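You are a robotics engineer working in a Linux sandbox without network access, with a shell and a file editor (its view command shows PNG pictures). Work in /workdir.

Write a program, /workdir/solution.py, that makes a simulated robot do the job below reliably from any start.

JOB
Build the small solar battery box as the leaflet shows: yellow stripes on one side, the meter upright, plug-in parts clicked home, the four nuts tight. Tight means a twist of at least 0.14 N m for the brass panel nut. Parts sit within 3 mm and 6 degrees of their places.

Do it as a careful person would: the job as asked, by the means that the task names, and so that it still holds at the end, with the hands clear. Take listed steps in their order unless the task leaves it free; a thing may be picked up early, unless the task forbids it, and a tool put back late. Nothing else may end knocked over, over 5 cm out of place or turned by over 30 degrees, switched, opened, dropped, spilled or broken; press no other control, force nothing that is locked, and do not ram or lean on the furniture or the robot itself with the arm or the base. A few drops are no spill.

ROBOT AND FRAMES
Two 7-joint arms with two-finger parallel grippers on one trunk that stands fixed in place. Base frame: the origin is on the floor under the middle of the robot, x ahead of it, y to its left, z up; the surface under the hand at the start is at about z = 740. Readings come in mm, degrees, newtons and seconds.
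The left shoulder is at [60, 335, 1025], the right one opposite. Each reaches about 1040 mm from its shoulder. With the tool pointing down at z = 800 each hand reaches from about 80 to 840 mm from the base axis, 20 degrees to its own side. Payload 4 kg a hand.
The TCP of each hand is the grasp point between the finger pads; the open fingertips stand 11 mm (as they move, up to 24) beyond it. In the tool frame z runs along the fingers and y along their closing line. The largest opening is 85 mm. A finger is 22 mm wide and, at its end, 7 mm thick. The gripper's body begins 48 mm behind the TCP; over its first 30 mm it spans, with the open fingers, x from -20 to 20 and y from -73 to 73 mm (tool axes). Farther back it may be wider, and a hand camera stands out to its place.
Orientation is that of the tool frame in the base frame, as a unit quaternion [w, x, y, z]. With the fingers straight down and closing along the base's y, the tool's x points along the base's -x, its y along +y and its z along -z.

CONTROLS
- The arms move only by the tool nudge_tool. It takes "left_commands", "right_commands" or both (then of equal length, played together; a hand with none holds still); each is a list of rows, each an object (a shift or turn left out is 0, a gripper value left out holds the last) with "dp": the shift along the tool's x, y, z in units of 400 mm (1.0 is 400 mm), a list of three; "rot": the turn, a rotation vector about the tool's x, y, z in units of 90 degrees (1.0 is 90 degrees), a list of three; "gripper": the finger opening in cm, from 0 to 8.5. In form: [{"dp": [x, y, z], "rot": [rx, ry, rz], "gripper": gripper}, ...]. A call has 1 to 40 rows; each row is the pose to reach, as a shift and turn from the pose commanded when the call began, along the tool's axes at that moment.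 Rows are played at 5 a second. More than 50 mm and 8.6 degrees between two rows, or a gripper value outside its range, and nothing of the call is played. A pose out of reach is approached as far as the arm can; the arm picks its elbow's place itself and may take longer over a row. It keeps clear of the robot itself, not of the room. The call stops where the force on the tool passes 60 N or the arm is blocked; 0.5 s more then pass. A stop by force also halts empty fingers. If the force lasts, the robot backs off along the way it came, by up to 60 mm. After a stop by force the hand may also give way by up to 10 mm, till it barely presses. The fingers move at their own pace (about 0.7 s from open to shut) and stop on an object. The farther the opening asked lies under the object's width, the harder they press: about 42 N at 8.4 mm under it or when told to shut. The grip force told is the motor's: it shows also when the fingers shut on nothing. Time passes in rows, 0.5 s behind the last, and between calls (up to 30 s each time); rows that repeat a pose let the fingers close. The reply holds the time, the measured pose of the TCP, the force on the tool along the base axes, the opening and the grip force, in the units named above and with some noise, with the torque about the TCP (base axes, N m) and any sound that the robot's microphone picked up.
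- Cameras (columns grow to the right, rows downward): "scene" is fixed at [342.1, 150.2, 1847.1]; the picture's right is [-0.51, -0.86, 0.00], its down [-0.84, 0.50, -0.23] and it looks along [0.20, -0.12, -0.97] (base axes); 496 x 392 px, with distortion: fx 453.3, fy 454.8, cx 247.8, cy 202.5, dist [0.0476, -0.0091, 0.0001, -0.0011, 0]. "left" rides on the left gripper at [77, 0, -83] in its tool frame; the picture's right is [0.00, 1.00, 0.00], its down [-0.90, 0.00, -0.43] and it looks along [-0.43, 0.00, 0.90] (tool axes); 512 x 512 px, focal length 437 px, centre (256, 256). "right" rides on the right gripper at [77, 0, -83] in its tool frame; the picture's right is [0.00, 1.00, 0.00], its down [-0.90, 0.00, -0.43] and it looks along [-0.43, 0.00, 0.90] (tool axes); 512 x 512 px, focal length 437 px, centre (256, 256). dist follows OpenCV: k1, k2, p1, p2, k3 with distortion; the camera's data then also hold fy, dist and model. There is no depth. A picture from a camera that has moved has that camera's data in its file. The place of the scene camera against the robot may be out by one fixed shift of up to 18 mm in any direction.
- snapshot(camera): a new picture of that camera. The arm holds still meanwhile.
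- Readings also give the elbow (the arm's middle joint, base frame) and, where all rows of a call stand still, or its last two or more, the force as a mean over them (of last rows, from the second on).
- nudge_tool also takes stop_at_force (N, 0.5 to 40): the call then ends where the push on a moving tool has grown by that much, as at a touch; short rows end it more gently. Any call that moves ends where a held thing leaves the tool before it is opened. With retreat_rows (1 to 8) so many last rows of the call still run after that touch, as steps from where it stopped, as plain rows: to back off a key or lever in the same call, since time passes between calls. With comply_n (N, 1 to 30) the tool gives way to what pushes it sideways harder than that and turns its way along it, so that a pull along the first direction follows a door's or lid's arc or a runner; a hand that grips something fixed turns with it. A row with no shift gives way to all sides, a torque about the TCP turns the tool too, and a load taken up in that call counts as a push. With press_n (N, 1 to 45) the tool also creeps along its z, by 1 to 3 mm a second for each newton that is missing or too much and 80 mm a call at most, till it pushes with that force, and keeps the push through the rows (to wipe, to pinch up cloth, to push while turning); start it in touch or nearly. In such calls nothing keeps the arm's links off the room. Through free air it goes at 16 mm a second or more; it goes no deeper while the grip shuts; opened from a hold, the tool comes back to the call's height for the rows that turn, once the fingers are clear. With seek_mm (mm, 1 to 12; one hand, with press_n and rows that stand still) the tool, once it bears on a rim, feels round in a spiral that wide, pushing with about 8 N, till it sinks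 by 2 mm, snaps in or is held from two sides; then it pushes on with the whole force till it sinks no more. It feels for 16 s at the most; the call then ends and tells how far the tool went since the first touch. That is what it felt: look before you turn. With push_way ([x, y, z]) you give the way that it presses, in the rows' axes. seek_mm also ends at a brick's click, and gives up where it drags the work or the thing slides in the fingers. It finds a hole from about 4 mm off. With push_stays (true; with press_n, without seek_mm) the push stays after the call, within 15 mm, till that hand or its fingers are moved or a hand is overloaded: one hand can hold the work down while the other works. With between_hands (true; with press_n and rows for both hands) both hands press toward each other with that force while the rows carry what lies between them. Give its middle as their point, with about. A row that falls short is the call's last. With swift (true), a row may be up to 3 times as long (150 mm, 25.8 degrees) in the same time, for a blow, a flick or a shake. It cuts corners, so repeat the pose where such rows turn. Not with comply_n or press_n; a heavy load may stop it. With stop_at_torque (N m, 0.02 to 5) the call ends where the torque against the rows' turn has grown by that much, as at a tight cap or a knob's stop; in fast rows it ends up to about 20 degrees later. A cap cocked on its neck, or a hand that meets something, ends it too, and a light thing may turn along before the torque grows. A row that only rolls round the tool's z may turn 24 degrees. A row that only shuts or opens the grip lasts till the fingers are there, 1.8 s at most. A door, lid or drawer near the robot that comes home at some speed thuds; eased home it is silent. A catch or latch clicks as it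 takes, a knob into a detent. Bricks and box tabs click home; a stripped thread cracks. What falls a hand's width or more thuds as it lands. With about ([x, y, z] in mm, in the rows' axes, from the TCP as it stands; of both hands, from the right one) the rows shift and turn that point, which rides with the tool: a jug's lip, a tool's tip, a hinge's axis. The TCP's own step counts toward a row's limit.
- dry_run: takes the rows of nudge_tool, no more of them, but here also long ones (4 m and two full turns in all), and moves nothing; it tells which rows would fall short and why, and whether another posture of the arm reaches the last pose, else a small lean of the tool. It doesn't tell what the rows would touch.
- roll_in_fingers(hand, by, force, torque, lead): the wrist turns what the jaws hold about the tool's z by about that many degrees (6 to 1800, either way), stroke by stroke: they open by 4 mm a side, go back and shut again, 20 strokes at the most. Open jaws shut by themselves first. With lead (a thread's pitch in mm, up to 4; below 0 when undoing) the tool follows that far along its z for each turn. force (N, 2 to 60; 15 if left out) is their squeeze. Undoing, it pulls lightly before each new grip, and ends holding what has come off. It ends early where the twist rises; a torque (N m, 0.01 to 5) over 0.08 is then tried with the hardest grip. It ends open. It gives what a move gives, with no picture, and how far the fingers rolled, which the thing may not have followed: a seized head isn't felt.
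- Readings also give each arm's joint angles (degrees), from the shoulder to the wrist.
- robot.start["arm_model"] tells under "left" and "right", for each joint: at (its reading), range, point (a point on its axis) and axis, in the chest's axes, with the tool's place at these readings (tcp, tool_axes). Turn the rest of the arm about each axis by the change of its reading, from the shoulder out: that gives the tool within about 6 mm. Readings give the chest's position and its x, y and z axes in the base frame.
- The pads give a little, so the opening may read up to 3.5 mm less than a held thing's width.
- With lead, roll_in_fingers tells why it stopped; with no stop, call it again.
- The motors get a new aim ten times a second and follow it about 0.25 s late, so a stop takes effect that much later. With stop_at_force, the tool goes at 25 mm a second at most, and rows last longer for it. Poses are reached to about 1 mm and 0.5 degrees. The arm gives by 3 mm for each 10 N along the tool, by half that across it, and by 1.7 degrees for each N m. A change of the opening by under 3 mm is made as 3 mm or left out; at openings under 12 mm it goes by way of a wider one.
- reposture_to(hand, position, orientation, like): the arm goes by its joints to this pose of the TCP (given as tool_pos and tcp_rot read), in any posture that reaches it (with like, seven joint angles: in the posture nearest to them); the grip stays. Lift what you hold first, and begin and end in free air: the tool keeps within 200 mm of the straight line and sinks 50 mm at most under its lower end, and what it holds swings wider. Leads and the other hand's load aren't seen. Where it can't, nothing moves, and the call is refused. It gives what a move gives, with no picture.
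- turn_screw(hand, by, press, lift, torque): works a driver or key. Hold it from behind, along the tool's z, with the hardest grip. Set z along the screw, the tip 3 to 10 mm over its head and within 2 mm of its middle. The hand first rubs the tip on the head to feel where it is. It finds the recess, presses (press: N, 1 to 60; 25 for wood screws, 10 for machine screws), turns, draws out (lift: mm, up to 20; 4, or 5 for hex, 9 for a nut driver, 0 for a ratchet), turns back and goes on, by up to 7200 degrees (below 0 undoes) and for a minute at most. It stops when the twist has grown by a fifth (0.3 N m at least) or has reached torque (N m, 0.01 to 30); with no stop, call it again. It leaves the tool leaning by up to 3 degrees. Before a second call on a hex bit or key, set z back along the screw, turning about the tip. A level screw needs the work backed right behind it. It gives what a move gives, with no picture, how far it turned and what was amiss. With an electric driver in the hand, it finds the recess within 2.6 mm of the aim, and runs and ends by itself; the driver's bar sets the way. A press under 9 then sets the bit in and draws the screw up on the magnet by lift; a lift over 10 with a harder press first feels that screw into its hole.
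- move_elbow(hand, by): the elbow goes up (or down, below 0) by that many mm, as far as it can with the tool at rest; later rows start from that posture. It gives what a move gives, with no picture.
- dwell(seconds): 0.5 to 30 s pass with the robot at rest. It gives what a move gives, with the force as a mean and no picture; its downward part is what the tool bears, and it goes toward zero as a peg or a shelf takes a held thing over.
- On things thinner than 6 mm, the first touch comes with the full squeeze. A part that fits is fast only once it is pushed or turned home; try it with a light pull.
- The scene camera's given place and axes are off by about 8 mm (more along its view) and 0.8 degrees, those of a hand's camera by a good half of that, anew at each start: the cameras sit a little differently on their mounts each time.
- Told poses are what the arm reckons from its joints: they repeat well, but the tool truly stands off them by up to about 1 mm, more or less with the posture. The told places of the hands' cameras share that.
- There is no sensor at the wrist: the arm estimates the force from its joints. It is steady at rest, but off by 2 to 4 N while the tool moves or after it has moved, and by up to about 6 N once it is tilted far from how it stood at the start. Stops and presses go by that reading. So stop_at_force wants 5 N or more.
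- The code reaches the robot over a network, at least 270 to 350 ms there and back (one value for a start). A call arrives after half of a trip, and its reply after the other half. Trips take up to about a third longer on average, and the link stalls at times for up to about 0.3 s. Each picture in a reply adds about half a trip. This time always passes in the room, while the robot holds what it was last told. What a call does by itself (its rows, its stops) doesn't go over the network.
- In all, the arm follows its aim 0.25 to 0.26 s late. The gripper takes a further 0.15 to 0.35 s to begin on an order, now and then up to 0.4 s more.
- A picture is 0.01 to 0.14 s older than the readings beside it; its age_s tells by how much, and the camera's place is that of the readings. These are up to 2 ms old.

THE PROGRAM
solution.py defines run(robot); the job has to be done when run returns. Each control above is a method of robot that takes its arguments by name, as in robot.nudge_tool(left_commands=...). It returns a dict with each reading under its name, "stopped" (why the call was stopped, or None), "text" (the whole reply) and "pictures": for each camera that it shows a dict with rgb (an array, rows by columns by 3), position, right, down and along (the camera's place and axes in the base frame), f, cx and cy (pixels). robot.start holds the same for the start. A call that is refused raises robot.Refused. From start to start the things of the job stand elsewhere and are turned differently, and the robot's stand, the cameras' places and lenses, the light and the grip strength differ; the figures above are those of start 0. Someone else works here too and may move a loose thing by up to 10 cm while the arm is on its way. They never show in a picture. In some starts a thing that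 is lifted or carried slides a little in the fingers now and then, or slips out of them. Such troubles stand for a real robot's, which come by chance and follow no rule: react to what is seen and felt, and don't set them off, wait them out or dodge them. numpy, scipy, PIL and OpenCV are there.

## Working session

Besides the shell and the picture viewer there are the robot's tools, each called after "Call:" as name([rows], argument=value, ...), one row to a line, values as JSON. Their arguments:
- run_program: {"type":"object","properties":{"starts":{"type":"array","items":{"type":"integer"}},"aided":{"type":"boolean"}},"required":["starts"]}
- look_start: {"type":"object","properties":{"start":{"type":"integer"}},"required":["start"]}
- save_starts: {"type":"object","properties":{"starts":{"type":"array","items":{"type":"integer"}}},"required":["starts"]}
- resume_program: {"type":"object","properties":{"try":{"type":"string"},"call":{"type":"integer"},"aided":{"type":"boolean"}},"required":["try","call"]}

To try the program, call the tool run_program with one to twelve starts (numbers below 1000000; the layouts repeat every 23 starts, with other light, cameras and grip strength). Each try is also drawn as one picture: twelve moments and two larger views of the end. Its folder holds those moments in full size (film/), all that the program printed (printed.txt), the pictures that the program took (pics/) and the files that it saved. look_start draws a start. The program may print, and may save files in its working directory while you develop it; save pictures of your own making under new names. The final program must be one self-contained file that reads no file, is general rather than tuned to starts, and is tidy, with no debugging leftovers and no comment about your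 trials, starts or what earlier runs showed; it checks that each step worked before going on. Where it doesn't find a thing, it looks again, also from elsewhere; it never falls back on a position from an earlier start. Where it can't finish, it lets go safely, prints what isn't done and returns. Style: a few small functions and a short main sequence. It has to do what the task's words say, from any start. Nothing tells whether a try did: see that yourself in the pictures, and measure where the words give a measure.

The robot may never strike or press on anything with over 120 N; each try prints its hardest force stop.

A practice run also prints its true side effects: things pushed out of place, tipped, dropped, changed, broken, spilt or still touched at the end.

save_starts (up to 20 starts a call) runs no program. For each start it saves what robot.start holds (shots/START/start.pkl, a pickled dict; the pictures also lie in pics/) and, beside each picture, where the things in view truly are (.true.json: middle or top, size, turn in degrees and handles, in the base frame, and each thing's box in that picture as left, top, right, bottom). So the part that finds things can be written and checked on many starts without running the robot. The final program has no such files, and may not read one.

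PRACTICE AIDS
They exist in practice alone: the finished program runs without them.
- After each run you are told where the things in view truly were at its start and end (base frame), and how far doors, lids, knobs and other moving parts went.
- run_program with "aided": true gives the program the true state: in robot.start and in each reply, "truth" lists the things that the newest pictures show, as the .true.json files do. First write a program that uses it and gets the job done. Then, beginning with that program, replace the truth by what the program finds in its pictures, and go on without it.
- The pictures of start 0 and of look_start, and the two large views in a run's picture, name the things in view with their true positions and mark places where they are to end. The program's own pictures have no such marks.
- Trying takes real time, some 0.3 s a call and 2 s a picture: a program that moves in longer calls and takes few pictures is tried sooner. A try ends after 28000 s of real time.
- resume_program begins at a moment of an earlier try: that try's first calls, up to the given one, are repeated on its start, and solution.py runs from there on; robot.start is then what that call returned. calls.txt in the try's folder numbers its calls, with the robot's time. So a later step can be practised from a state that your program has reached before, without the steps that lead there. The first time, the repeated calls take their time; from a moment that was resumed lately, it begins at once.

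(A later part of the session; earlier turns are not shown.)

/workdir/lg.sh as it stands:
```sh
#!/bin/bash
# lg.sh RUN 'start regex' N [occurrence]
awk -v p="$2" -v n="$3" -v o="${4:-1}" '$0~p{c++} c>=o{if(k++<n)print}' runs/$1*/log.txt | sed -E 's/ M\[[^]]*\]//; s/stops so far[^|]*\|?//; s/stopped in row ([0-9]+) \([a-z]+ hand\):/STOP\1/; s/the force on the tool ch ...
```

```bash
cd /workdir && cat src/c_vision.py
```

```text
# ---------------------------------------------------------------- seeing

CAMERA = motion([77, 0, -83, 0, -25.5, 0]) @ pose(yaw=90)
PAD_PITCH = -0.21   # the pads do not stand quite square to the tool
HUES = {'red': (-18, 14), 'orange': (12, 34), 'wood': (20, 50), 'yellow': (32, 62), 'green': (65, 170),
        'teal': (165, 200), 'blue': (200, 250), 'purple': (250, 310)}


def fingertip(gap):
    """How far the fingertips stand beyond the TCP at this opening."""
    return np.sqrt(57.5 ** 2 - (gap / 2 - 5.7) ** 2) - 32.8


def finger_solids(gap, margin=0.0):
    tip = fingertip(gap)
    return [(place, half + margin) for side in (-1, 1) for place, half in (
        solid(0, side * (gap / 2 + 3.5), tip - 38, 22, 7, 38),
        solid(0, side * (gap / 2 + 10), tip - 42, 16, 6, 36),
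        solid(0, side * (gap / 2 + 4), tip - 75, 39, 18, 37),
        solid(0, side * (gap / 2 + 22), tip - 77, 18, 18, 37))]


def pad_outline(gap):
    """The edges of both finger pads, in the tool's frame."""
    tip, edges, seen = fingertip(gap), [], (1, 0, 0)
    for side in (-1, 1):
        face, inner, outer = (side * (gap / 2 + offset) for offset in (0.15, 1.62, 6.75))
        edges += [line((11.2, y, tip - 35), (11.2, y, tip - 5), seen, 2.5) for y in (inner, outer)]
        edges += [line((11.2, inner, z), (11.2, outer, z), seen, 0.8) for z in (tip - 3.3, tip - 37.5)]
        edges.append(line((-10.73, face, tip - 35), (-10.73, face, tip - 6), seen, 2.5))
        if gap > 40:
            edges.append(line((-7, face, tip), (7, face, tip), seen, 1.4))
    return np.vstack(edges)


class View:
    """A picture, the pose of its camera, and the solids that may stand in its way."""

    def __init__(self, picture, camera, solids=()):
        self.image = cv2.GaussianBlur(picture['rgb'].astype(np.float32), (0, 0), 0.7)
        self.focal, self.centre = picture['f'], np.array([picture['cx'], picture['cy']]) - 0.5
        self.camera, self.solids = camera, list(solids)

    def project(self, points):
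        local = (points - self.camera[:3, 3]) @ self.camera[:3, :3]
        return local[..., :2] / np.maximum(local[..., 2:], 1.0) * self.focal + self.centre

    def sample(self, pixels):
        pixels = pixels.astype(np.float32)
        return cv2.remap(self.image, pixels[..., 0], pixels[..., 1], cv2.INTER_CUBIC, borderMode=cv2.BORDER_REPLICATE)

    def in_sight(self, points, solids=()):
        """Which points lie in the picture with no solid in front of them."""
        pixels = self.project(points)
        clear = (pixels > 5).all(1) & (pixels < np.array(self.image.shape[1::-1]) - 6).all(1)
        for frame, half in self.solids + list(solids):
            back = inv(frame)
            eye = apply(back, self.camera[:3, 3])
            way = apply(back, points) - eye + 1e-9
            near, far = (-np.sign(way) * half - eye) / way, (np.sign(way) * half - eye) / way
            clear &= (near.max(1) > far.min(1)) | (near.max(1) > 0.995)
        return clear

    def shown(self, outline, solids=()):
        """The samples of an outline that can be seen from here."""
        facing = ((self.camera[:3, 3] - outline[:, :3]) * outline[:, 6:]).sum(1) > 0
        return facing & self.in_sight(outline[:, :3], solids)

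    def trace(self, outline):
        """The outline in the picture: its pixels, and the directions along and across it."""
        pixels = self.project(outline[:, :3])
        along = self.project(outline[:, :3] + 0.1 * outline[:, 3:6]) - pixels
        along /= norm(along, axis=1, keepdims=True) + 1e-12
        return pixels, along, along[:, ::-1] * [1, -1]

    def contrast(self, outline, shifts):
        """For each shift of the outline, how clearly the picture changes across it."""
        pixels, across = self.project(outline[:, :3] + shifts[:, None]), 1.5 * self.trace(outline)[2]
        return np.sqrt(norm(self.sample(pixels + across) - self.sample(pixels - across), axis=2)).sum(1)

    def edges(self, outline, reach):
        """For each sample: the nearest clear edge across it, its normal, and a weight."""
        pixels, along, across = self.trace(outline)
        steps = np.arange(-reach - 1, reach + 1.01, 0.5)
        profile = np.mean([self.sample((pixels + side * along)[:, None] + across[:, None] * steps[:, None])
                           for side in (-1.2, 0, 1.2)], 0)
        slope, steps = norm(profile[:, 2:] - profile[:, :-2], axis=2), steps[2:-2]
        before, here, after = slope[:, :-2], slope[:, 1:-1], slope[:, 2:]
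        merit = here * (here > before) * (here >= after) * np.exp(-0.5 * (steps / reach) ** 2)
        best = np.arange(len(pixels)), merit.argmax(1)
        bend = np.minimum(before[best] - 2 * here[best] + after[best], -1e-6)
        offset = steps[best[1]] + np.clip(0.25 * (before[best] - after[best]) / bend, -0.25, 0.25)
        weight = np.clip((merit[best] - 3) / 8, 0, 1)
        return pixels + across * offset[:, None], across, weight

    def has_colour(self, colour, pixels):
        hue, saturation, _ = np.moveaxis(cv2.cvtColor(np.clip(self.sample(pixels), 0, 255), cv2.COLOR_RGB2HSV), -1, 0)
        if colour == 'grey':
            return saturation < 0.35
        low, high = HUES[colour]
        return ((hue - low) % 360 < high - low) & (saturation > (0.15 if colour == 'green' else 0.3))


LEVEL = (5, 5, 0.4, 0, 0, 5)


def fit(view, thing, guess, slack=LEVEL, reaches=(6, 4, 2.5, 1.5)):
    """Fits the thing's outline to the picture's edges. Returns its pose and the share of edges found.

    slack tells how far each shift and turn, in the thing's own axes, may be off; 0 holds it fixed.
    """
    slack = np.array(slack, float) * [1, 1, 1, 1, 1, bool(thing.turns)]
    free, twist, share = slack > 0, np.zeros(6), 0.0

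    def misses(values):
        twist[free] = values
        gaps = ((view.project(apply(guess @ motion(twist), points)) - found) * across).sum(1) * weight
        return np.r_[gaps / (1 + (3 * gaps / reach) ** 2) ** 0.4, values / slack[free]]

    for reach in reaches:
        frame = guess @ motion(twist)
        outline = moved(frame, thing.outline)
        shown = view.shown(outline, carried(frame, thing.solids))
        if shown.sum() < 12:
            return guess, 0.0
        points = thing.outline[shown, :3]
        found, across, weight = view.edges(outline[shown], reach)
        twist[free] = least_squares(misses, twist[free]).x
        gaps = ((view.project(apply(guess @ motion(twist), points)) - found) * across).sum(1)
        share = np.mean((abs(gaps) < 1.2) & (weight > 0.1))
    return guess @ motion(twist), share


def colour_share(view, thing, frame):
    """The share of the thing's telling spots that have their colour, of those in sight."""
    spots = apply(frame, [spot[1:] for spot in thing.colours])
    seen = view.in_sight(spots, carried(frame, thing.solids))
    hits = [view.has_colour(spot[0], view.project(point)[None, None])[0, 0] for spot, point in zip(thing.colours, spots)]
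    return np.mean(np.array(hits)[seen]) if seen.any() else 1.0


def edge_map(view, xs, ys, z, cell):
    """The picture laid out on the level z: each edge as a complex number of twice its direction."""
    grid = np.stack(np.broadcast_arrays(xs[:, None], ys[None, :], z), -1)
    image = np.sqrt(np.clip(view.sample(view.project(grid)), 0, 255) + 8)
    image = cv2.GaussianBlur(image, (0, 0), 0.7)
    slope = cv2.Sobel(image, -1, 0, 1) + 1j * cv2.Sobel(image, -1, 1, 0)
    energy = (abs(slope) ** 2).sum(2)
    doubled = -(slope ** 2).sum(2) / (energy + 12) * view.in_sight(grid.reshape(-1, 3)).reshape(energy.shape)
    return doubled[::cell, ::cell].astype(np.complex64)


def search(view, thing, middle, radius, count=4):
    """The likeliest poses of a thing that stands upright within radius of the middle."""
    span = norm(thing.outline[:, :2], axis=1).max()
    cell = float(np.clip(span / 25, 0.8, 3.0))
    pad, size = int(span / cell) + 2, 2 * int(radius / cell) + 1
    axis = (np.arange(2 * (size + 2 * pad)) / 2 - pad - size // 2) * cell
    xs, ys = middle[0] + axis, middle[1] + axis
    outline = thing.outline[thing.outline[:, 2] > 2]
    outline = outline[::1 + len(outline) // 160]
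    levels = np.round(outline[:, 2] / 3) * 3
    maps = {z: edge_map(view, xs, ys, middle[2] + z, 2) for z in set(levels)}
    tints = {}
    for colour, _, _, z in thing.colours:
        grid = np.stack(np.broadcast_arrays(xs[::2, None], ys[None, ::2], middle[2] + z), -1)
        tints[colour, z] = view.has_colour(colour, view.project(grid)).astype(np.float32)

    def window(layer, point):
        i, j = np.round(point[:2] / cell).astype(int) + pad
        return layer[i:i + size, j:j + size]

    yaws = np.arange(0, 360, np.degrees(1.5 * cell / span)) if thing.turns else [0]
    ranked = []
    for yaw in yaws:
        turned = moved(pose(yaw=yaw), outline)
        score = sum(window(maps[z], row) * np.complex64((row[3] - 1j * row[4]) ** 2) for z, row in zip(levels, turned)).real
        tint = sum(window(tints[spot[0], spot[3]], apply(pose(yaw=yaw), spot[1:])) for spot in thing.colours)
        score = score * (0.25 + tint / len(thing.colours))
        for _ in range(count if len(yaws) < count else 1):
            i, j = np.unravel_index(score.argmax(), score.shape)
            ranked.append((score[i, j], pose(xs[2 * (i + pad)], ys[2 * (j + pad)], middle[2], yaw)))
            score[max(i - 4, 0):i + 5, max(j - 4, 0):j + 5] = 0
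    best = []
    for _, frame in sorted(ranked, key=lambda entry: -entry[0]):
        steps = [twist_of(inv(other) @ frame) for other in best]
        if len(best) < count and all(norm(step[:2]) > 3 * cell or abs(step[5]) > 20 for step in steps):
            best.append(frame)
    return best


def camera_mount(shots):
    """The camera's true pose on the tool, from (opening, picture) pairs that show the finger pads."""
    views = [(pad_outline(gap), View(picture, CAMERA)) for gap, picture in shots]

    def mount(twist):
        return pose(*twist[:3]) @ CAMERA @ motion([0, 0, 0, *twist[3:]])

    def from_mount(twist):
        for _, view in views:
            view.camera = mount(twist)
        return views

    def misses(twist, edges):
        return np.concatenate([((view.project(outline[:, :3]) - found) * across).sum(1) * weight
                               for (outline, view), (found, across, weight) in zip(from_mount(twist), edges)])

    def refined(twist):
        for reach in (5, 4, 3, 2, 1.5):
            edges = [view.edges(outline, reach) for outline, view in from_mount(twist)]
            twist = least_squares(misses, twist, args=(edges,), loss='cauchy', f_scale=reach / 4).x
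        gaps = misses(twist, edges)
        return np.mean((abs(gaps) < 0.8) & (gaps != 0)), twist

    sideways, starts = np.array(list(product(np.arange(-12, 12.1, 0.4), repeat=2))), []
    for z in range(-14, 15, 2):
        shifts = np.c_[sideways, np.full(len(sideways), z)]
        support = sum(view.contrast(outline, -shifts) for outline, view in from_mount(np.zeros(6)))
        starts.append((support.max(), np.r_[shifts[support.argmax()], 0, 0, 0]))
    starts.sort(key=lambda start: -start[0])
    share, twist = max((refined(start) for _, start in starts[:4]), key=lambda result: result[0])
    return mount(twist + [0, 0, 0, PAD_PITCH, 0, 0]), share
```

```bash
cd /workdir && cat src/d_hand.py src/e_bench.py
```

```text
# ---------------------------------------------------------------- the hands

TRAVEL = TABLE + 190


def tool_pose(x, y, z, yaw, lean=0.0):
    """The tool pointing down. At yaw 0 its camera is toward -x; a lean moves the wrist the same way."""
    return pose(x, y, z, yaw) @ motion([0, 0, 0, 0, 180 - lean, 0])


@cache
def hand_points(gap):
    """Points all over the fingers, the gripper's body and the camera."""
    points = []
    body = [solid(0, 0, -95, 36, 134, 50), solid(0, 0, -52, 24, gap + 86, 18), solid(77, 0, -100, 44, 50, 36)]
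    for place, half in finger_solids(gap) + body:
        axes = [np.linspace(-size, size, int(size / 2.5) + 3) for size in half]
        points.append(apply(place, np.stack(np.meshgrid(*axes), -1).reshape(-1, 3)))
    return np.vstack(points)


def distance(points, solids):
    """The least distance between the points and the solids; below 0 where one lies inside."""
    return min([(abs((points - place[:3, 3]) @ place[:3, :3]) - half).max(1).min() for place, half in solids] + [99])


def clearance(tool, gap, solids):
    near = [(place, half) for place, half in solids if norm(place[:3, 3] - tool[:3, 3]) < norm(half) + 150]
    return distance(apply(tool, hand_points(gap)), near)


class Hand:
    """One arm with its gripper and camera."""

    def __init__(self, robot, side):
        self.robot, self.side, self.reading = robot, side, robot.start
        self.sign = 1 if side == 'left' else -1
        self.shoulder = np.array([60, 335 * self.sign, 1025])
        self.mount = CAMERA
        self.load = self.hold = self.width = None   # the part in the fingers, its pose there, its width
        self.clicked = False

    @property
    def tool(self):
        w, x, y, z = self.reading[self.side + '_tcp_rot']
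        frame = pose(*self.reading[self.side + '_tool_pos'])
        frame[:3, :3] = Rotation.from_quat([x, y, z, w]).as_matrix()
        return frame

    @property
    def gap(self):
        return self.reading[self.side + '_finger_gap']

    def yaw(self, tool):
        """The tool's yaw, counted within the range of the wrist; near its ends, at the end where it is now."""
        wound = self.sign * (140 - self.reading[self.side + '_joint angles'][6])
        now = wrapped(yaw_of(self.tool), wound)
        near = wrapped(yaw_of(tool), now)
        return near if abs(near - now) < 10 else wrapped(near, 150 * self.sign)

    def spare(self, tool):
        """How much farther the arm could stretch from this pose."""
        return 725 - norm(apply(tool, [0, 0, -310]) - self.shoulder)

    def reaches(self, tool):
        return self.spare(tool) >= 0 and abs(wrapped(yaw_of(tool) - 150 * self.sign)) < 150

    def drawn_in(self, tool):
        """The pose, brought toward the shoulder as far as reach demands."""
        way = self.shoulder[:2] - apply(tool, [0, 0, -310])[:2]
        while self.spare(tool) < 0:
            tool = pose(*(2 * way / norm(way))) @ tool
        return tool

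    def path(self, start, end, step):
        turn = self.yaw(end) - self.yaw(start)
        rest = twist_of(inv(start) @ pose(yaw=-turn) @ end)[3:]
        shift = end[:3, 3] - start[:3, 3]
        count = int(max(norm(shift) / step, (abs(turn) + norm(rest)) / 8)) + 1
        return [pose(*(start[:3, 3] + share * shift), share * turn) @ pose(*-start[:3, 3]) @ start @ motion([0, 0, 0, *(share * rest)])
                for share in np.arange(1, count + 1) / count]

    def nudge(self, poses, gap=None, **options):
        twists = [twist_of(inv(self.tool) @ frame) for frame in poses]
        rows = [{'dp': list(twist[:3] / 400), 'rot': list(twist[3:] / 90)} for twist in twists]
        if gap is not None:
            rows = [dict(row, gripper=float(np.clip(gap, 0, 85)) / 10) for row in rows]
        self.reading = self.robot.nudge_tool(**{self.side + '_commands': rows}, **options)
        self.clicked |= 'heard: snap' in self.reading['text']
        if self.load and self.gap < self.width - 4:
            part, self.load = self.load, None
            raise Setback(f'the {part.name} slipped out of the fingers')
        return not self.reading['stopped']

    def move(self, *targets, gap=None, step=45, **options):
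        """Goes through the targets in straight lines. Returns False if something stopped it."""
        stops = [self.tool, *targets]
        poses = [frame for start, end in zip(stops, targets) for frame in self.path(start, end, step)]
        return all(self.nudge(poses[k:k + 36], gap, **options) for k in range(0, len(poses), 36))

    def travel(self, target, gap=None):
        """Goes to the target by way of a height that clears everything on the table."""
        ends = [self.drawn_in(raised(end, max(0, TRAVEL - end[2, 3]))) for end in (self.tool, target)]
        self.move(*(ends if norm(target[:2, 3] - self.tool[:2, 3]) > 40 else []), target, gap=gap)

    def grip(self, gap):
        self.nudge([self.tool] * 2, gap)

    def press(self, force, rows=3, **options):
        """Pushes straight down."""
        self.nudge([self.tool] * rows, press_n=force, push_way=list(-self.tool[2, :3]), **options)

    def let_go(self, gap):
        """Opens the fingers and draws them up, clear of what they held."""
        self.load = None
        self.grip(max(gap, self.gap))
        self.move(raised(self.tool, 40))

    def height_over(self, seat):
        return (self.tool @ self.hold)[2, 3] - seat[2, 3]

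    def view(self):
        picture = self.robot.snapshot(camera=self.side)['pictures'][self.side]
        tool = self.tool
        tool[:3, :3] = np.c_[picture['right'], picture['down'], picture['along']] @ CAMERA[:3, :3].T
        solids = finger_solids(self.gap, 1.2) + (carried(self.hold, self.load.bulk) if self.load else [])
        return View(picture, tool @ self.mount, carried(tool, solids))

    def look(self, point, tool, away=185, floor=TABLE + 110, gap=None):
        """Takes a picture of the point from so far away, with the tool turned as in the given pose."""
        tool = pose(*(point - apply(tool @ CAMERA, [0, 0.05 * away, away]))) @ tool
        self.travel(self.drawn_in(raised(tool, max(0, floor - tool[2, 3]))), None if self.load else gap)
        return self.view()

    def calibrate(self):
        for yaw in (60, 90, 120):
            self.move(tool_pose(420, 330 * self.sign, 1000, yaw * self.sign))
            shots = []
            for gap in (85, 45, 15):
                self.grip(gap)
                shots.append((self.gap, self.robot.snapshot(camera=self.side)['pictures'][self.side]))
            self.mount, share = camera_mount(shots)
            if share > 0.8:
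                return
        raise Failed(f'the {self.side} camera does not show the finger pads clearly')

    def park(self):
        yaw = np.clip(self.sign * self.yaw(self.tool), 10, 290)
        self.travel(tool_pose(400, 450 * self.sign, 1000, self.sign * yaw))
# ---------------------------------------------------------------- the bench

@dataclass
class Way:
    hand: Hand
    grasp: np.ndarray   # the tool's pose in the part's frame
    width: float
    goal: np.ndarray


def grasps(part):
    """The tool's poses in the part's frame, each with the width it grips and its lean."""
    for closing, side, lean in product(part.closings, (90, 270), range(-24, 25, 3)):
        width = part.size[closing // 90]
        tips = tool_pose(0, 0, part.tips + 11 * abs(np.sin(np.radians(lean))), closing + side, lean)
        yield tips @ pose(z=-fingertip(width)), width, lean


class Bench:
    """The hands, the things, and what is known of where they are."""

    def __init__(self, robot):
        self.hands = [Hand(robot, 'left'), Hand(robot, 'right')]
        self.parts = kit()
        self.things = {thing.name: thing for thing in [housing_model(), tray_model(), *self.parts]}
        self.busy = None

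    def where(self, thing):
        return self.where(self.things[thing.host]) @ thing.place if thing.host else thing.at

    def seat_of(self, part):
        return self.where(self.things[part.seat[0]]) @ pose(*part.seat[1:])

    def rise(self, thing):
        """How high above the table the thing is carried by its hosts."""
        return self.rise(self.things[thing.host]) + thing.place[2, 3] if thing.host else 0.0

    def model(self, thing):
        return laden(thing, [part for part in self.parts if part.host == thing.name])

    def note(self, thing, frame):
        """Remembers where a thing was seen; what it is fixed to has gone with it."""
        if thing.host:
            self.note(self.things[thing.host], frame @ inv(thing.place))
        else:
            thing.at = frame

    def use(self, hand):
        if self.busy not in (None, hand):
            self.busy.park()
        self.busy = hand
        return hand

    def level(self):
        """Forgets the small errors of height that the last pictures left."""
        for thing in self.things.values():
            if not thing.host and thing.at is not None and abs(thing.at[2, 3] - TABLE) < 4:
                thing.at[2, 3] = TABLE

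    def see(self, view, thing):
        """Finds the thing in the picture, at or around the place where it was last seen."""
        self.level()
        if thing.host == 'tray':
            self.see(view, self.things['tray'])
            frame, share = fit(view, thing, self.where(thing), (2, 2, 0, 0, 0, 2))
            if share > 0.6:
                thing.place = inv(self.things['tray'].at) @ frame
            return share > 0.6
        frame, share = fit(view, self.model(thing), self.where(thing))
        if share > 0.8:
            self.note(thing, frame)
        return share > 0.8 or self.spot(view, thing, self.where(thing)[:3, 3], 120, [frame])

    def spot(self, view, thing, middle, radius, guesses=()):
        """Searches a picture for a thing. More is asked of a find that lies away from the guesses."""
        model, finds = self.model(thing), []
        for guess in [*guesses, *search(view, model, middle, radius)]:
            frame, share = fit(view, model, guess)
            expected = any(norm(frame[:3, 3] - other[:3, 3]) < 10 for other in guesses)
            shown = view.in_sight(apply(frame, model.outline[:, :3])).mean()
            if colour_share(view, model, frame) > 0.6 and (share > 0.6 if expected else share > 0.72 and shown > 0.5):
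                finds.append((share, frame))
        if finds:
            self.note(thing, max(finds, key=lambda find: find[0])[1])
        return bool(finds)

    def survey(self, things):
        """Looks over the table, from place to place, till all the things are found."""
        missing = list(things)
        for x, y in ((600, 380), (600, 130), (700, -180), (520, 520), (520, 0), (740, 250), (700, -60), (700, -330)):
            hand, middle = self.use(self.hands[y < -50]), np.array([x, y, TABLE])
            view = hand.look(middle + [15, 0, 0], tool_pose(0, 0, 0, 12 * hand.sign, -15), 380, gap=85)
            missing = [thing for thing in missing if not self.spot(view, thing, middle + [0, 0, self.rise(thing)], 220)]
            if not missing:
                return
        raise Failed('cannot find ' + ', '.join(thing.name for thing in missing))

    def obstacles(self, part):
        return [box for thing in self.things.values() if thing is not part for box in carried(self.where(thing), thing.bulk)]

    def plan(self, part, start, goals):
        """The best way to bring a part from its start to one of the goals with one grip, or None."""
        options, solids = [], self.obstacles(part)
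        for hand, goal, (grasp, width, lean) in product(self.hands, goals, grasps(part)):
            ends = start @ grasp, goal @ grasp
            if all(hand.reaches(raised(end, lift)) for end in ends for lift in (0, 40)):
                cost = abs(lean) + width / 10 + 3 * (hand is not self.busy) + sum(abs(hand.yaw(end) - 160 * hand.sign) for end in ends) / 90
                options.append((cost, Way(hand, grasp, width, goal)))
        best, least = None, np.inf
        for cost, way in sorted(options, key=lambda option: option[0]):
            if cost >= least:
                break
            room = min(clearance(start @ way.grasp, way.width + 10, solids), clearance(way.goal @ way.grasp, way.width + 4, solids))
            cost += 4 * max(0, 1.5 - room)
            if room > -0.5 and cost < least:
                best, least = way, cost
        return best

    def seats(self, part):
        return [self.seat_of(part) @ pose(yaw=turn) for turn in part.turns or (0, 90, 180, 270)]
```

```bash
cd /workdir && cat src/f_steps.py dbg.py
```

```text
# ---------------------------------------------------------------- the steps

def behold(bench, hand, thing, point, tool, **options):
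    """Looks at a thing before the hand goes to it. Returns the picture, or None if the thing has been moved."""
    before = bench.where(thing)
    view = bench.use(hand).look(point, tool, **options)
    if not bench.see(view, thing):
        bench.survey([thing])
        return None
    step = twist_of(inv(before) @ bench.where(thing))
    return view if norm(step[:3]) < 12 and (norm(step[3:]) < 8 or not thing.turns) else None


def take(bench, part, way):
    """Grips the part and lifts it."""
    hand, start = way.hand, bench.where(part)
    if not behold(bench, hand, part, apply(start, [0, 0, part.size[2]]), start @ way.grasp, gap=way.width + 12):
        raise Setback(f'the {part.name} is not where it was')
    start = bench.where(part)
    target = start @ way.grasp
    hand.move(raised(target, part.size[2] + 15), raised(target, part.size[2] - part.tips + 6))
    if hand.move(target, stop_at_force=10) or hand.tool[2, 3] < target[2, 3] + 2:
        hand.grip(0)
    held = abs(hand.gap - way.width) < 3
    hold = pose(*apply(inv(hand.tool), target[:3, 3]) * [1, 0, 1]) @ inv(way.grasp)
    if held and not part.host:
        start, share = fit(hand.view(), part, hand.tool @ hold, (3, 3, 0, 0, 0, 3))
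        held, hold = share > 0.55, inv(hand.tool) @ start
    if not held:
        hand.let_go(way.width + 12)
        raise Setback(f'the fingers missed the {part.name}')
    hand.load, hand.hold, hand.width = part, hold, way.width
    hand.move(raised(hand.tool, 16), step=8)


def allow_for_slide(hand, view):
    """Measures whether the held part has slid down in the fingers."""
    view.solids, held = carried(hand.tool, finger_solids(hand.gap, 1.2)), hand.tool @ hand.hold
    fits = [fit(view, hand.load, raised(held, -slide), (0.15, 0.15, 3, 0.3, 0.3, 0.3)) for slide in (0, 3, 6, 9)]
    frame, share = max(fits, key=lambda result: result[1])
    if share > 0.6 and held[2, 3] - frame[2, 3] > 2:
        hand.hold = inv(hand.tool) @ frame


def lower(hand, seat, depth):
    """Lowers the held part toward its seat till it bears on something."""
    target = seat @ inv(hand.hold)
    hand.move(hand.drawn_in(raised(target, max(depth + 14, hand.tool[2, 3] - target[2, 3] - 30))), raised(target, depth + 10))
    hand.move(raised(target, -2), step=4, stop_at_force=7)


def push_home(hand, seat):
    """Pushes the held part into its seat, feeling for it if need be. Returns whether it went home."""
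    part, hand.clicked = hand.load, False
    force = 25 if part.clicks else 10
    lower(hand, seat, part.peg)
    if hand.height_over(seat) < part.peg + 9:
        hand.press(force, rows=6)
        if not hand.clicked and hand.height_over(seat) > part.peg - 3:
            hand.press(force, seek_mm=4)
        if part.clicks and not hand.clicked:
            hand.press(38, rows=6)
    log('PUT', part.name, hand.clicked, twist_of(inv(seat) @ hand.tool @ hand.hold))
    return hand.clicked if part.clicks else hand.height_over(seat) < 2.5


def put(bench, hand, place):
    """Carries the held part to its place on its host and pushes it home. Returns whether that worked."""
    host = bench.things[hand.load.seat[0]]
    seat = bench.where(host) @ place
    tool, floor = seat @ inv(hand.hold), TABLE + 135 + inv(hand.hold)[2, 3]
    if not hand.reaches(tool) and hand.spare(tool) < -8:
        return False
    if hand.load.name == 'panel':   # it hides its host from the camera
        view = hand.look(seat[:3, 3], tool, floor=floor)
    else:
        view = behold(bench, hand, host, seat[:3, 3], tool, floor=floor)
    if not view:
        return False
    allow_for_slide(hand, view)
    if push_home(hand, bench.where(host) @ place):
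        return True
    hand.move(raised(hand.tool, 44))
    return False


def set_down(bench, hand):
    """Sets the held part down at the place noted for it, and lets go."""
    part = hand.load
    rest = bench.where(part)
    bench.use(hand).travel(hand.drawn_in(raised(rest @ inv(hand.hold), 60)))
    lower(hand, rest, part.peg)
    hand.let_go(hand.width + 5)


def turn_round(bench, part):
    """Stands the part on the tray in such a way that another grip can bring it to its seat."""
    for x, y, yaw in product((60, 0), (85, 27), (0, 90, 180, 270)):
        place = pose(x, y, TRAY_TOP + part.peg, yaw)
        rest = bench.things['tray'].at @ place
        way = bench.plan(part, bench.where(part), [rest])
        if way and bench.plan(part, rest, bench.seats(part)):
            take(bench, part, way)
            part.host, part.place = 'tray', place
            return set_down(bench, way.hand)
    raise Failed(f'the {part.name} is out of reach')


def draw_near(bench):
    """Slides the housing toward the robot, clear of other things, so that the hands reach all of it."""
    housing = bench.things['housing']
    others = [box for thing in bench.things.values() if not thing.host and thing is not housing
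              for box in carried(thing.at, thing.bulk)]
    foot = rect(0, 0, 2, *housing.size[:2], step=10)[:, :3]

    def cost(shift):
        stops = [housing.at @ pose(*(share * np.array(shift))) for share in (0.25, 0.5, 0.75, 1)]
        rooms = [distance(apply(stop, foot), others) for stop in stops]
        return norm(shift) / 2 + max(0, stops[-1][0, 3] - 560) + 20 * max(0, 3 - min(rooms)) + 3 * max(0, 22 - rooms[-1])

    grasp = tool_pose(0, -68.5, RIM - 16 + fingertip(3), 180)
    hand = max(bench.hands, key=lambda hand: hand.spare(housing.at @ grasp))
    if not behold(bench, hand, housing, apply(housing.at, [0, -10, BOARD]), housing.at @ grasp, away=230, gap=20):
        raise Setback('the housing is not where it was')
    shift = min(product(range(-60, 61, 6), range(-90, 1, 6)), key=cost)
    log('PULL', shift, cost(shift))
    hand.move(raised(housing.at @ grasp, 45), raised(housing.at @ grasp, 22))
    if hand.move(housing.at @ grasp, stop_at_force=10):
        hand.grip(0)
    held = 2 < hand.gap < 7
    if held:
        hand.move(housing.at @ pose(*shift) @ grasp, step=8)
        housing.at = housing.at @ pose(*shift)
    hand.let_go(20)
    if not held:
        raise Setback('the fingers missed the wall of the housing')


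def install(bench, part):
    """Brings a part to its seat."""
    host = bench.things[part.seat[0]]
    way = bench.plan(part, bench.where(part), bench.seats(part))
    if way is None:
        turn_round(bench, part)
        way = bench.plan(part, bench.where(part), bench.seats(part))
    hand, place = way.hand, inv(bench.where(host)) @ way.goal
    if part.name == 'panel' and not behold(bench, hand, host, apply(host.at, [0, 0, BOARD]), way.goal @ way.grasp, away=230):
        raise Setback('the housing is not where it was')
    take(bench, part, way)
    if not any(put(bench, hand, place) for _ in range(3)):
        set_down(bench, hand)
        raise Setback(f'the {part.name} did not go home')
    part.host, part.place = host.name, place
    hand.let_go(way.width + 5)


def confirm(bench, part, hand, tool):
    """Whether a picture shows the part in its place."""
    seat = bench.where(part)
    view = hand.look(apply(seat, [0, 0, part.size[2]]), tool, gap=60)
    bench.see(view, part if part.name == 'panel' else bench.things[part.host])
    frame, share = fit(view, top_of(part), bench.where(part), (1, 1, 3, 0, 0, 2))
    log('CONFIRM', part.name, twist_of(inv(bench.where(part)) @ frame), share)


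def tighten(bench, nut):
    """Runs a nut down its stud and twists it tight."""
    def grasp(hand):
        return tool_pose(*apply(bench.where(nut), [0, 0, nut.tips + fingertip(20)]), 180 * hand.sign)

    hand = max(bench.hands, key=lambda hand: min(hand.spare(grasp(hand)), 20) + (hand is bench.busy))
    if not behold(bench, hand, bench.things['panel'], bench.where(nut)[:3, 3], grasp(hand), gap=32):
        raise Setback('the box is not where it was')
    hand.move(raised(grasp(hand), 30), raised(grasp(hand), 16))
    hand.move(grasp(hand), stop_at_force=10)
    for _ in range(4):
        hand.reading = hand.robot.roll_in_fingers(hand=hand.side, by=1800, force=15, torque=0.2, lead=0.8)
        log('ROLL', twist_of(inv(grasp(hand)) @ hand.tool), hand.reading['stopped'], [k for k in hand.reading if not k.startswith(STD)])
        if hand.reading['stopped'] or len([l for l in hand.reading['text'].splitlines() if not l.startswith(STD)]) > 2:
            break
    nut.place[2, 3] = LID
    hand.let_go(30)
    confirm(bench, nut, hand, grasp(hand))


def attempt(step, *arguments):
    for _ in range(6):
        try:
            return step(*arguments)
        except Setback as setback:
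            print(f'{setback}; trying again')
    raise Failed('too many setbacks')


def run(robot):
    bench = Bench(robot)
    try:
        for hand in reversed(bench.hands):
            bench.use(hand).calibrate()
        bench.survey([thing for thing in bench.things.values() if not thing.host])
        for part in bench.parts:
            if part.name == 'relay':
                attempt(draw_near, bench)
            attempt(install, bench, part)
            if part.name.startswith('nut'):
                attempt(tighten, bench, part)
            elif not part.clicks or part.host == 'panel':
                confirm(bench, part, bench.busy, bench.busy.tool)
        print('The battery box is built.')
    except Failed as failure:
        print(f'Stopped: {failure}.')
    bench.busy.park()
# ================= DEV ONLY
import pickle, time, os, traceback
np.set_printoptions(precision=2, suppress=True, linewidth=200)
STD = ('time', 'left', 'right', 'chest', 'truth', 'stops so far')
LOG = open('log.txt', 'w'); _print = print
def log(*a): _print(*a, file=LOG, flush=True)
def print(*a): _print(f'[{SPY.n} {SPY.t:.0f}s]', *a); log('PRINT', *a)
class Spy:
    def __init__(s, robot):
        s.r = robot; s.start = robot.start; s.Refused = robot.Refused; s.n = 0; s.t = 0; s.truth = robot.start.get('truth')
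    def __getattr__(s, name):
        def call(**kw):
            out = getattr(s.r, name)(**kw); s.n += 1; s.t = out.get('time') or s.t
            if name == 'snapshot': s.truth = out.get('truth'); return out
            side = kw.get('hand') or ('left' if 'left_commands' in kw else 'right')
            extra = [l.split("; the commanded")[0] for l in out["text"].split("\n") if l.strip() and not l.startswith(STD)]
            opts = {k: v for k, v in kw.items() if 'commands' not in k and k not in ('push_way', 'hand')}
            rows = kw.get(side + '_commands', [])
            log(f"  #{s.n} t{out.get('time')} {name[:5]} {side[0]} n{len(rows)} {opts or ''} {out.get(side+'_tool_pos')} F{out.get(side+'_wrist_force')} M{out.get(side+'_moment')} gap{out.get(side+'_finger_gap')} {' | '.join(extra)[:400]}")
            return out
        return call
def tw(f): return np.r_[f[:3, 3], yaw_of(f), tilt_of(f)].round(2)
def keep(name, *things): pickle.dump(things, open(f'{name}.pkl', 'wb'))
CUR = dict(view=None, n=0, part='')
def flush_view():
    v = CUR['view']
    if v is None: return
    im = cv2.resize(np.clip(v.image, 0, 255).astype(np.uint8), None, fx=1.5, fy=1.5, interpolation=cv2.INTER_CUBIC)
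    for th, fr in v.items.values():
        o = moved(fr, th.outline); o = o[v.shown(o, carried(fr, th.solids))]
        for u in (v.project(o[:, :3]) + .5) * 1.5 - .5: cv2.circle(im, tuple(np.round(u).astype(int)), 1, (255, 0, 255), -1)
    cv2.imwrite(f'{v.name}.jpg', im[..., ::-1])
    keep(v.name, v.raw, v.camera, v.solids, v.tool, v.gap, [(th.name, fr) for th, fr in v.items.values()], v.hold, v.truth, v.focal, v.mount, v.state)
    CUR['view'] = None
_vinit = View.__init__
def _vi(s, picture, *a, **k): _vinit(s, picture, *a, **k); s.raw = picture['rgb']
View.__init__ = _vi
_view = Hand.view
def _v(h):
    flush_view(); v = _view(h); CUR['n'] += 1
    v.name = f"{CUR['n']:03d}_{CUR['part']}".replace(' ', '_'); v.items = {}; v.tool = h.tool; v.gap = h.gap; v.truth = SPY.truth; v.mount = h.mount
    v.hold = (h.load.name, h.hold) if h.load else None; CUR['view'] = v
    v.state = {n: (t.at, t.host, t.place) for n, t in CUR['bench'].things.items()}
    log('VIEW', v.name, h.side, 'call', SPY.n, tw(h.tool))
    if h.load and v.truth:
        c = apply(h.tool @ h.hold, [0, 0, h.load.size[2] / 2]); ts = v.truth['things'] if isinstance(v.truth, dict) else v.truth
        t = min(ts, key=lambda t: norm(np.array(t.get('centre', t.get('top', [0, 0, 0]))) - c), default=None)
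        if t and 'centre' in t: log('   truth held', t['name'], (np.array(t['centre']) - c) @ h.tool[:3, :3], round(wrapped(t['yaw'] - yaw_of(h.tool @ h.hold)), 1), t['tilt'])
    return v
Hand.view = _v
_fit = fit
def fit(view, thing, guess, *a, **k):
    fr, sh = _fit(view, thing, guess, *a, **k)
    if hasattr(view, 'items'):
        log(f'   fit {thing.name} {twist_of(inv(guess) @ fr)} share {sh:.2f} at {tw(fr)}')
        if sh >= view.__dict__.setdefault('best', {}).get(thing.name, 0): view.items[thing.name] = thing, fr; view.best[thing.name] = sh
    return fr, sh
_cm = camera_mount
def camera_mount(shots):
    M, sh = _cm(shots); log('MOUNT', [g for g, _ in shots], M[:3, 3] - [77, 0, -83.2], twist_of(inv(CAMERA) @ M)[3:], round(sh, 2)); return M, sh
_binit = Bench.__init__
def _bi(s, robot): _binit(s, robot); CUR['bench'] = s
Bench.__init__ = _bi
_take = take
def take(bench, part, way, *a, **k):
    CUR['part'] = part.name; log('TAKE', part.name, way.hand.side, 'yaw', round(way.hand.yaw(bench.where(part) @ way.grasp)), '->', round(way.hand.yaw(way.goal @ way.grasp)), 'lean', round(180 - tilt_of(way.grasp)), 'w', way.width)
    return _take(bench, part, way, *a, **k)
_run = run
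def run(robot):
    global SPY
    SPY = Spy(robot); t = time.time()
    try: _run(SPY)
    except Exception: print(traceback.format_exc())
    flush_view(); print('real s', round(time.time() - t))
```

Call:
run_program(starts=[5], aided=true)

```text
start 5: the program ran to its end; ended at 126 s after 42 calls; force stops 0; side effects: none; picture: runs/019_start5/film.png
truly, at the start (base frame, mm): green project housing middle [628.0, 192.0, 785.0], turned -78.0 degrees; small lead battery middle [424.0, 544.0, 769.0], turned -143.0 degrees; green top panel middle [578.0, 441.0, 757.0], turned -79.0 degrees; red terminal link middle [433.0, 331.0, 747.0], turned -130.0 degrees; black terminal link middle [477.0, 73.0, 747.0], turned -107.0 degrees; plug-in charge controller middle [676.0, 30.0, 768.0], turned -79.0 degrees; cut-off relay middle [773.0, -134.0, 766.0], turned -79.0 degrees; purple blade fuse middle [641.0, -79.0, 764.0], turned -79.0 degrees; orange blade fuse middle [617.0, 38.0, 764.0], turned -79.0 degrees; brass panel nut middle [564.0, 28.0, 765.0], turned -79.0 degrees; brass panel nut middle [576.0, -31.0, 765.0], turned -79.0 degrees; brass panel nut middle [588.0, -90.0, 765.0], turned -79.0 degrees; brass panel nut middle [600.0, -149.0, 765.0], turned -79.0 degrees; round volt meter middle [735.0, 57.0, 757.0], turned -79.0 degrees; teal usb insert middle [748.0, -12.0, 757.0], turned -79.0 degrees; red rocker insert middle [762.0, -77.0, 759.0], turned -79.0 degrees
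truly, at the end (base frame, mm): green project housing middle [628.0, 192.0, 785.0], turned -78.0 degrees; small lead battery middle [636.0, 234.0, 774.0], turned -78.0 degrees; green top panel middle [578.0, 441.0, 757.0], turned -79.0 degrees; red terminal link middle [433.0, 331.0, 747.0], turned -130.0 degrees; black terminal link middle [477.0, 73.0, 747.0], turned -107.0 degrees; plug-in charge controller middle [676.0, 30.0, 768.0], turned -79.0 degrees; cut-off relay middle [773.0, -134.0, 766.0], turned -79.0 degrees; purple blade fuse middle [641.0, -79.0, 764.0], turned -79.0 degrees; orange blade fuse middle [617.0, 38.0, 764.0], turned -79.0 degrees; brass panel nut middle [564.0, 28.0, 765.0], turned -79.0 degrees; brass panel nut middle [576.0, -31.0, 765.0], turned -79.0 degrees; brass panel nut middle [588.0, -90.0, 765.0], turned -79.0 degrees; brass panel nut middle [600.0, -149.0, 765.0], turned -79.0 degrees; round volt meter middle [735.0, 57.0, 757.0], turned -79.0 degrees; teal usb insert middle [748.0, -12.0, 757.0], turned -79.0 degrees; red rocker insert middle [762.0, -77.0, 759.0], turned -79.0 degrees
[41 113s] Stopped: the black link is out of reach.
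[42 126s] real s 158
```

```bash
cd /workdir && ls runs | tail -3 && ./lg.sh 019 'MOUNT' 140 | cut -c1-150 | grep -v '^ *#' | head -90
```

```text
017_start5
018_start2
019_start5
MOUNT [85.1, 45.2, 15.2] [-3.27 1.5 1.22] [ 0.57 -0.14 0.18] 0.98
MOUNT [85.1, 45.2, 15.2] [ 4.35 -2.98 -2.47] [ 0.03 -0.14 0.34] 0.98
VIEW 001_ left call 17 [ 580.3 372.3 1010. 12.29 165.08]
 fit housing [ 0.2 -0.19 0.01 0. 0. -0.39] share 0.35 at [590.82 334.79 740.01 -87.07 0. ]
 fit housing [-1.83 2.57 0.04 0. 0. -2.45] share 0.45 at [528.61 214.05 740.04 11.52 0. ]
 fit housing [ 0.24 0.21 -0.02 0. 0. -1.88] share 0.23 at [630.21 331.76 739.98 -92.56 0. ]
 fit housing [ 2.71 1.3 0.06 0. 0. -2.69] share 0.34 at [601.97 326.73 740.06 -77.41 0. ]
 fit tray [ 0.06 1.8 0.04 0. 0. -0.15] share 0.25 at [562.78 214.75 740.04 -96.25 0. ]
 fit tray [ 0.32 -1.26 -0.01 0. 0. -0.96] share 0.19 at [657.48 222.8 739.99 6.46 0. ]
 fit tray [-0.42 -0.03 0.03 0. 0. 0.69] share 0.23 at [749.89 307.59 740.03 71.7 0. ]
 fit tray [ 0.51 0.4 -0.02 0. 0. 0.77] share 0.25 at [678.41 319.49 739.98 -88.97 0. ]
 fit battery [ 1.56 4.74 -0.03 0. 0. 1.33] share 0.44 at [613.12 279.25 739.97 11.64 0. ]
 fit battery [-0.77 -1.22 0.02 0. 0. 0.28] share 0.50 at [579.99 239.58 740.02 -77.82 0. ]
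 fit battery [-1.54 2.89 0.04 0. 0. 1.82] share 0.49 at [568.4 235. 740.04 101.51 0. ]
 fit battery [ 0.96 0.81 -0. 0. 0. 1.76] share 0.41 at [551.33 231.54 740. 104.89 0. ]
 fit black link [-0.02 2.06 0.01 0. 0. 0.21] share 0.72 at [583.12 432.59 740.01 10.52 0. ]
 fit black link [ 0.08 -2.04 0.01 0. 0. 1.32] share 0.71 at [ 583.11 432.58 740.01 -169.6 0. ]
 fit black link [ 0.87 -0.15 0. 0. 0. 3.13] share 0.70 at [577.8 461.31 740. 10. 0. ]
 fit black link [-1.96 0.23 0. 0. 0. 4.29] share 0.71 at [ 577.79 461.32 740. -170.07 0. ]
 fit red link [-0.16 0.34 0.02 0. 0. -0.6 ] share 1.00 at [ 433.25 330.44 740.02 -130.27 0. ]
 fit red link [-0.56 0.49 0.02 0. 0. 1.58] share 1.00 at [433.25 330.43 740.02 49.71 0. ]
 fit red link [ 3.01 -0.97 0.03 0. 0. 9.61] share 1.00 at [ 433.25 330.44 740.03 -130.37 0. ]
 fit red link [ 3.73 0.07 0. 0. 0. -3.67] share 0.69 at [ 433.32 330.54 740. -123.03 0. ]
 fit panel [-0.69 1.39 -0.02 0. 0. -0. ] share 0.94 at [577.23 440.94 739.98 -78.86 0. ]
 fit panel [-0.56 2.7 0. 0. 0. -0.49] share 0.28 at [582.47 441.9 740. 101.2 0. ]
 fit panel [-1.57 -0.49 0.07 0. 0. 1.43] share 0.36 at [588.75 423.53 740.07 101.12 0. ]
 fit panel [1.02 1.84 0.04 0. 0. 2.14] share 0.31 at [574.82 447.95 740.04 -88.69 0. ]
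VIEW 002_ left call 19 [ 579.6 122.3 1009.5 11.56 164.99]
 fit housing [ 0.95 0.12 -0.03 0. 0. 0.46] share 0.99 at [627.3 192.09 739.97 -78.25 0. ]
 fit housing [ 1.1 9.46 -0.02 0. 0. -7.51] share 0.99 at [627.29 192.09 739.98 -78.24 0. ]
 fit housing [ 0.49 -2.55 0.03 0. 0. 3.49] share 0.42 at [633.49 192.36 740.03 -83.2 0. ]
 fit housing [ 0.11 -3.87 0.01 0. 0. 1.58] share 0.30 at [654.8 55.77 740.01 101.33 0. ]
 fit tray [ 1.24 -0.34 0.17 0. 0. 0.57] share 0.99 at [581.9 -60.28 740.17 -78.58 0. ]
 fit tray [4.37 1.08 0.06 0. 0. 1.54] share 0.66 at [577.66 -54.19 740.06 -80.78 0. ]
 fit tray [-1.39 -0.69 0.06 0. 0. -1.01] share 0.49 at [589.96 -69.86 740.06 -74.86 0. ]
 fit tray [2.47 0.27 0.08 0. 0. 0.88] share 0.46 at [570.47 -43.44 740.08 -84.62 0. ]
 fit battery [-0.69 -0.74 0.03 0. 0. 3.7 ] share 0.49 at [576.01 220.68 740.03 106.84 0. ]
 fit battery [1.14 0.35 0. 0. 0. 1.51] share 0.38 at [581.93 205.64 740. -76.6 0. ]
 fit battery [ 3.2 -3.5 0.04 0. 0. -7.58] share 0.49 at [556.6 295.85 740.04 102.43 0. ]
 fit battery [ 2.44 -0.27 -0. 0. 0. -0.75] share 0.37 at [585. 220.86 740. -96.04 0. ]
VIEW 003_ right call 22 [ 634.2 -183.4 1009.6 -12.3 164.84]
 fit tray [ 0.14 -1.44 0.08 0. 0. 0.55] share 0.94 at [581.61 -60.41 740.08 -78.59 0. ]
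 fit tray [-3.56 -1.81 -0.12 0. 0. 0.1 ] share 0.45 at [574.28 -72.09 739.88 -73.74 0. ]
 fit tray [ 2.5 -1.16 -0.1 0. 0. 1.63] share 0.33 at [585.14 -50.62 739.9 -81.75 0. ]
 fit tray [-0.6 3.02 -0.04 0. 0. 0.41] share 0.26 at [751.17 -61.2 739.96 102.16 0. ]
 fit battery [ 0.22 -0.09 0.01 0. 0. 3.58] share 0.32 at [ 696.07 -277.49 740.01 3.58 0. ]
 fit battery [-0. -0.14 -0. 0. 0. -0.12] share 0.31 at [ 521.63 -119.93 740. -78.22 0. ]
 fit battery [-0.55 -1.84 -0.01 0. 0. 0.61] share 0.22 at [ 696. -314.87 739.99 -166.88 0. ]
 fit battery [-0.36 -0.98 -0. 0. 0. -1.44] share 0.48 at [ 489.66 -167.7 740. 101.7 0. ]
VIEW 004_ left call 25 [ 501.2 512.4 1010.6 11.82 164.97]
 fit battery [-0.55 1.34 0.05 0. 0. 0.27] share 0.96 at [ 423.83 544.12 740.05 -143.15 0. ]
 fit battery [ 0.33 -2.43 0.04 0. 0. -4.46] share 0.57 at [ 426.82 542.15 740.04 -137.57 0. ]
 fit battery [ 0.94 -0.48 0.06 0. 0. -0.85] share 0.65 at [409.13 563.72 740.06 36.97 0. ]
 fit battery [ 0.5 -0.24 -0.02 0. 0. -0.11] share 0.35 at [476.61 554.69 739.98 -50.71 0. ]
TAKE battery left yaw 217 -> 282 lean 0 w 43
VIEW 005_battery left call 27 [ 432.4 551.1 871.7 -143.02 180. ]
 fit battery [ 0.28 -0.02 0.03 0. 0. 0.09] share 0.91 at [ 423.6 543.97 740.03 -143.06 0. ]
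VIEW 006_battery left call 31 [ 423.4 544.2 793.4 -143.02 179.74]
 fit battery [ 0.11 -0.28 0. -0. -0. -0.15] share 0.86 at [ 423.19 544.61 740.03 -143.17 0.26]
VIEW 007_battery left call 34 [632.1 244. 928.7 -78.55 179.74]
 truth held small lead battery [-0.97 1.01 -3.67] -0.3 1
 fit housing [ 0.21 -0.35 -0.32 0. 0. -0.03] share 0.97 at [627.01 191.81 739.68 -78.28 0. ]
 fit battery [ 0.01 0.01 0.25 0.05 -0.16 0.16] share 0.87 at [631.8 243.61 875.58 -78.54 0.39]
 fit battery [ 0.02 0.01 3.25 0.06 -0.15 0.16] share 0.87 at [631.8 243.62 875.57 -78.54 0.39]
 fit battery [-0.01 -0.03 0.51 0.11 -0.07 0.17] share 0.36 at [631.75 243.62 869.83 -78.53 0.3 ]
 fit battery [ 0.02 -0.03 3.18 0.11 0.03 0.16] share 0.32 at [631.76 243.62 869.51 -78.53 0.21]
PUT battery False [-0.71 -0.33 -0.25 -0.47 0.21 0.07]
VIEW 008_battery left call 41 [633.3 244.6 877. -78.07 179.84]
 fit housing [-0.06 0.35 -0.57 0. 0. 0.05] share 0.97 at [627.34 191.94 739.43 -78.24 0. ]
 fit battery [-0.18 -0.13 0.58 0. 0. 0.24] share 0.98 at [635.18 234.61 745.01 -78. 0. ]
CONFIRM battery [-0.18 -0.13 0.58 0. 0. 0.24] 0.9841269841269841
PRINT Stopped: the black link is out of reach.
PRINT real s 158
```

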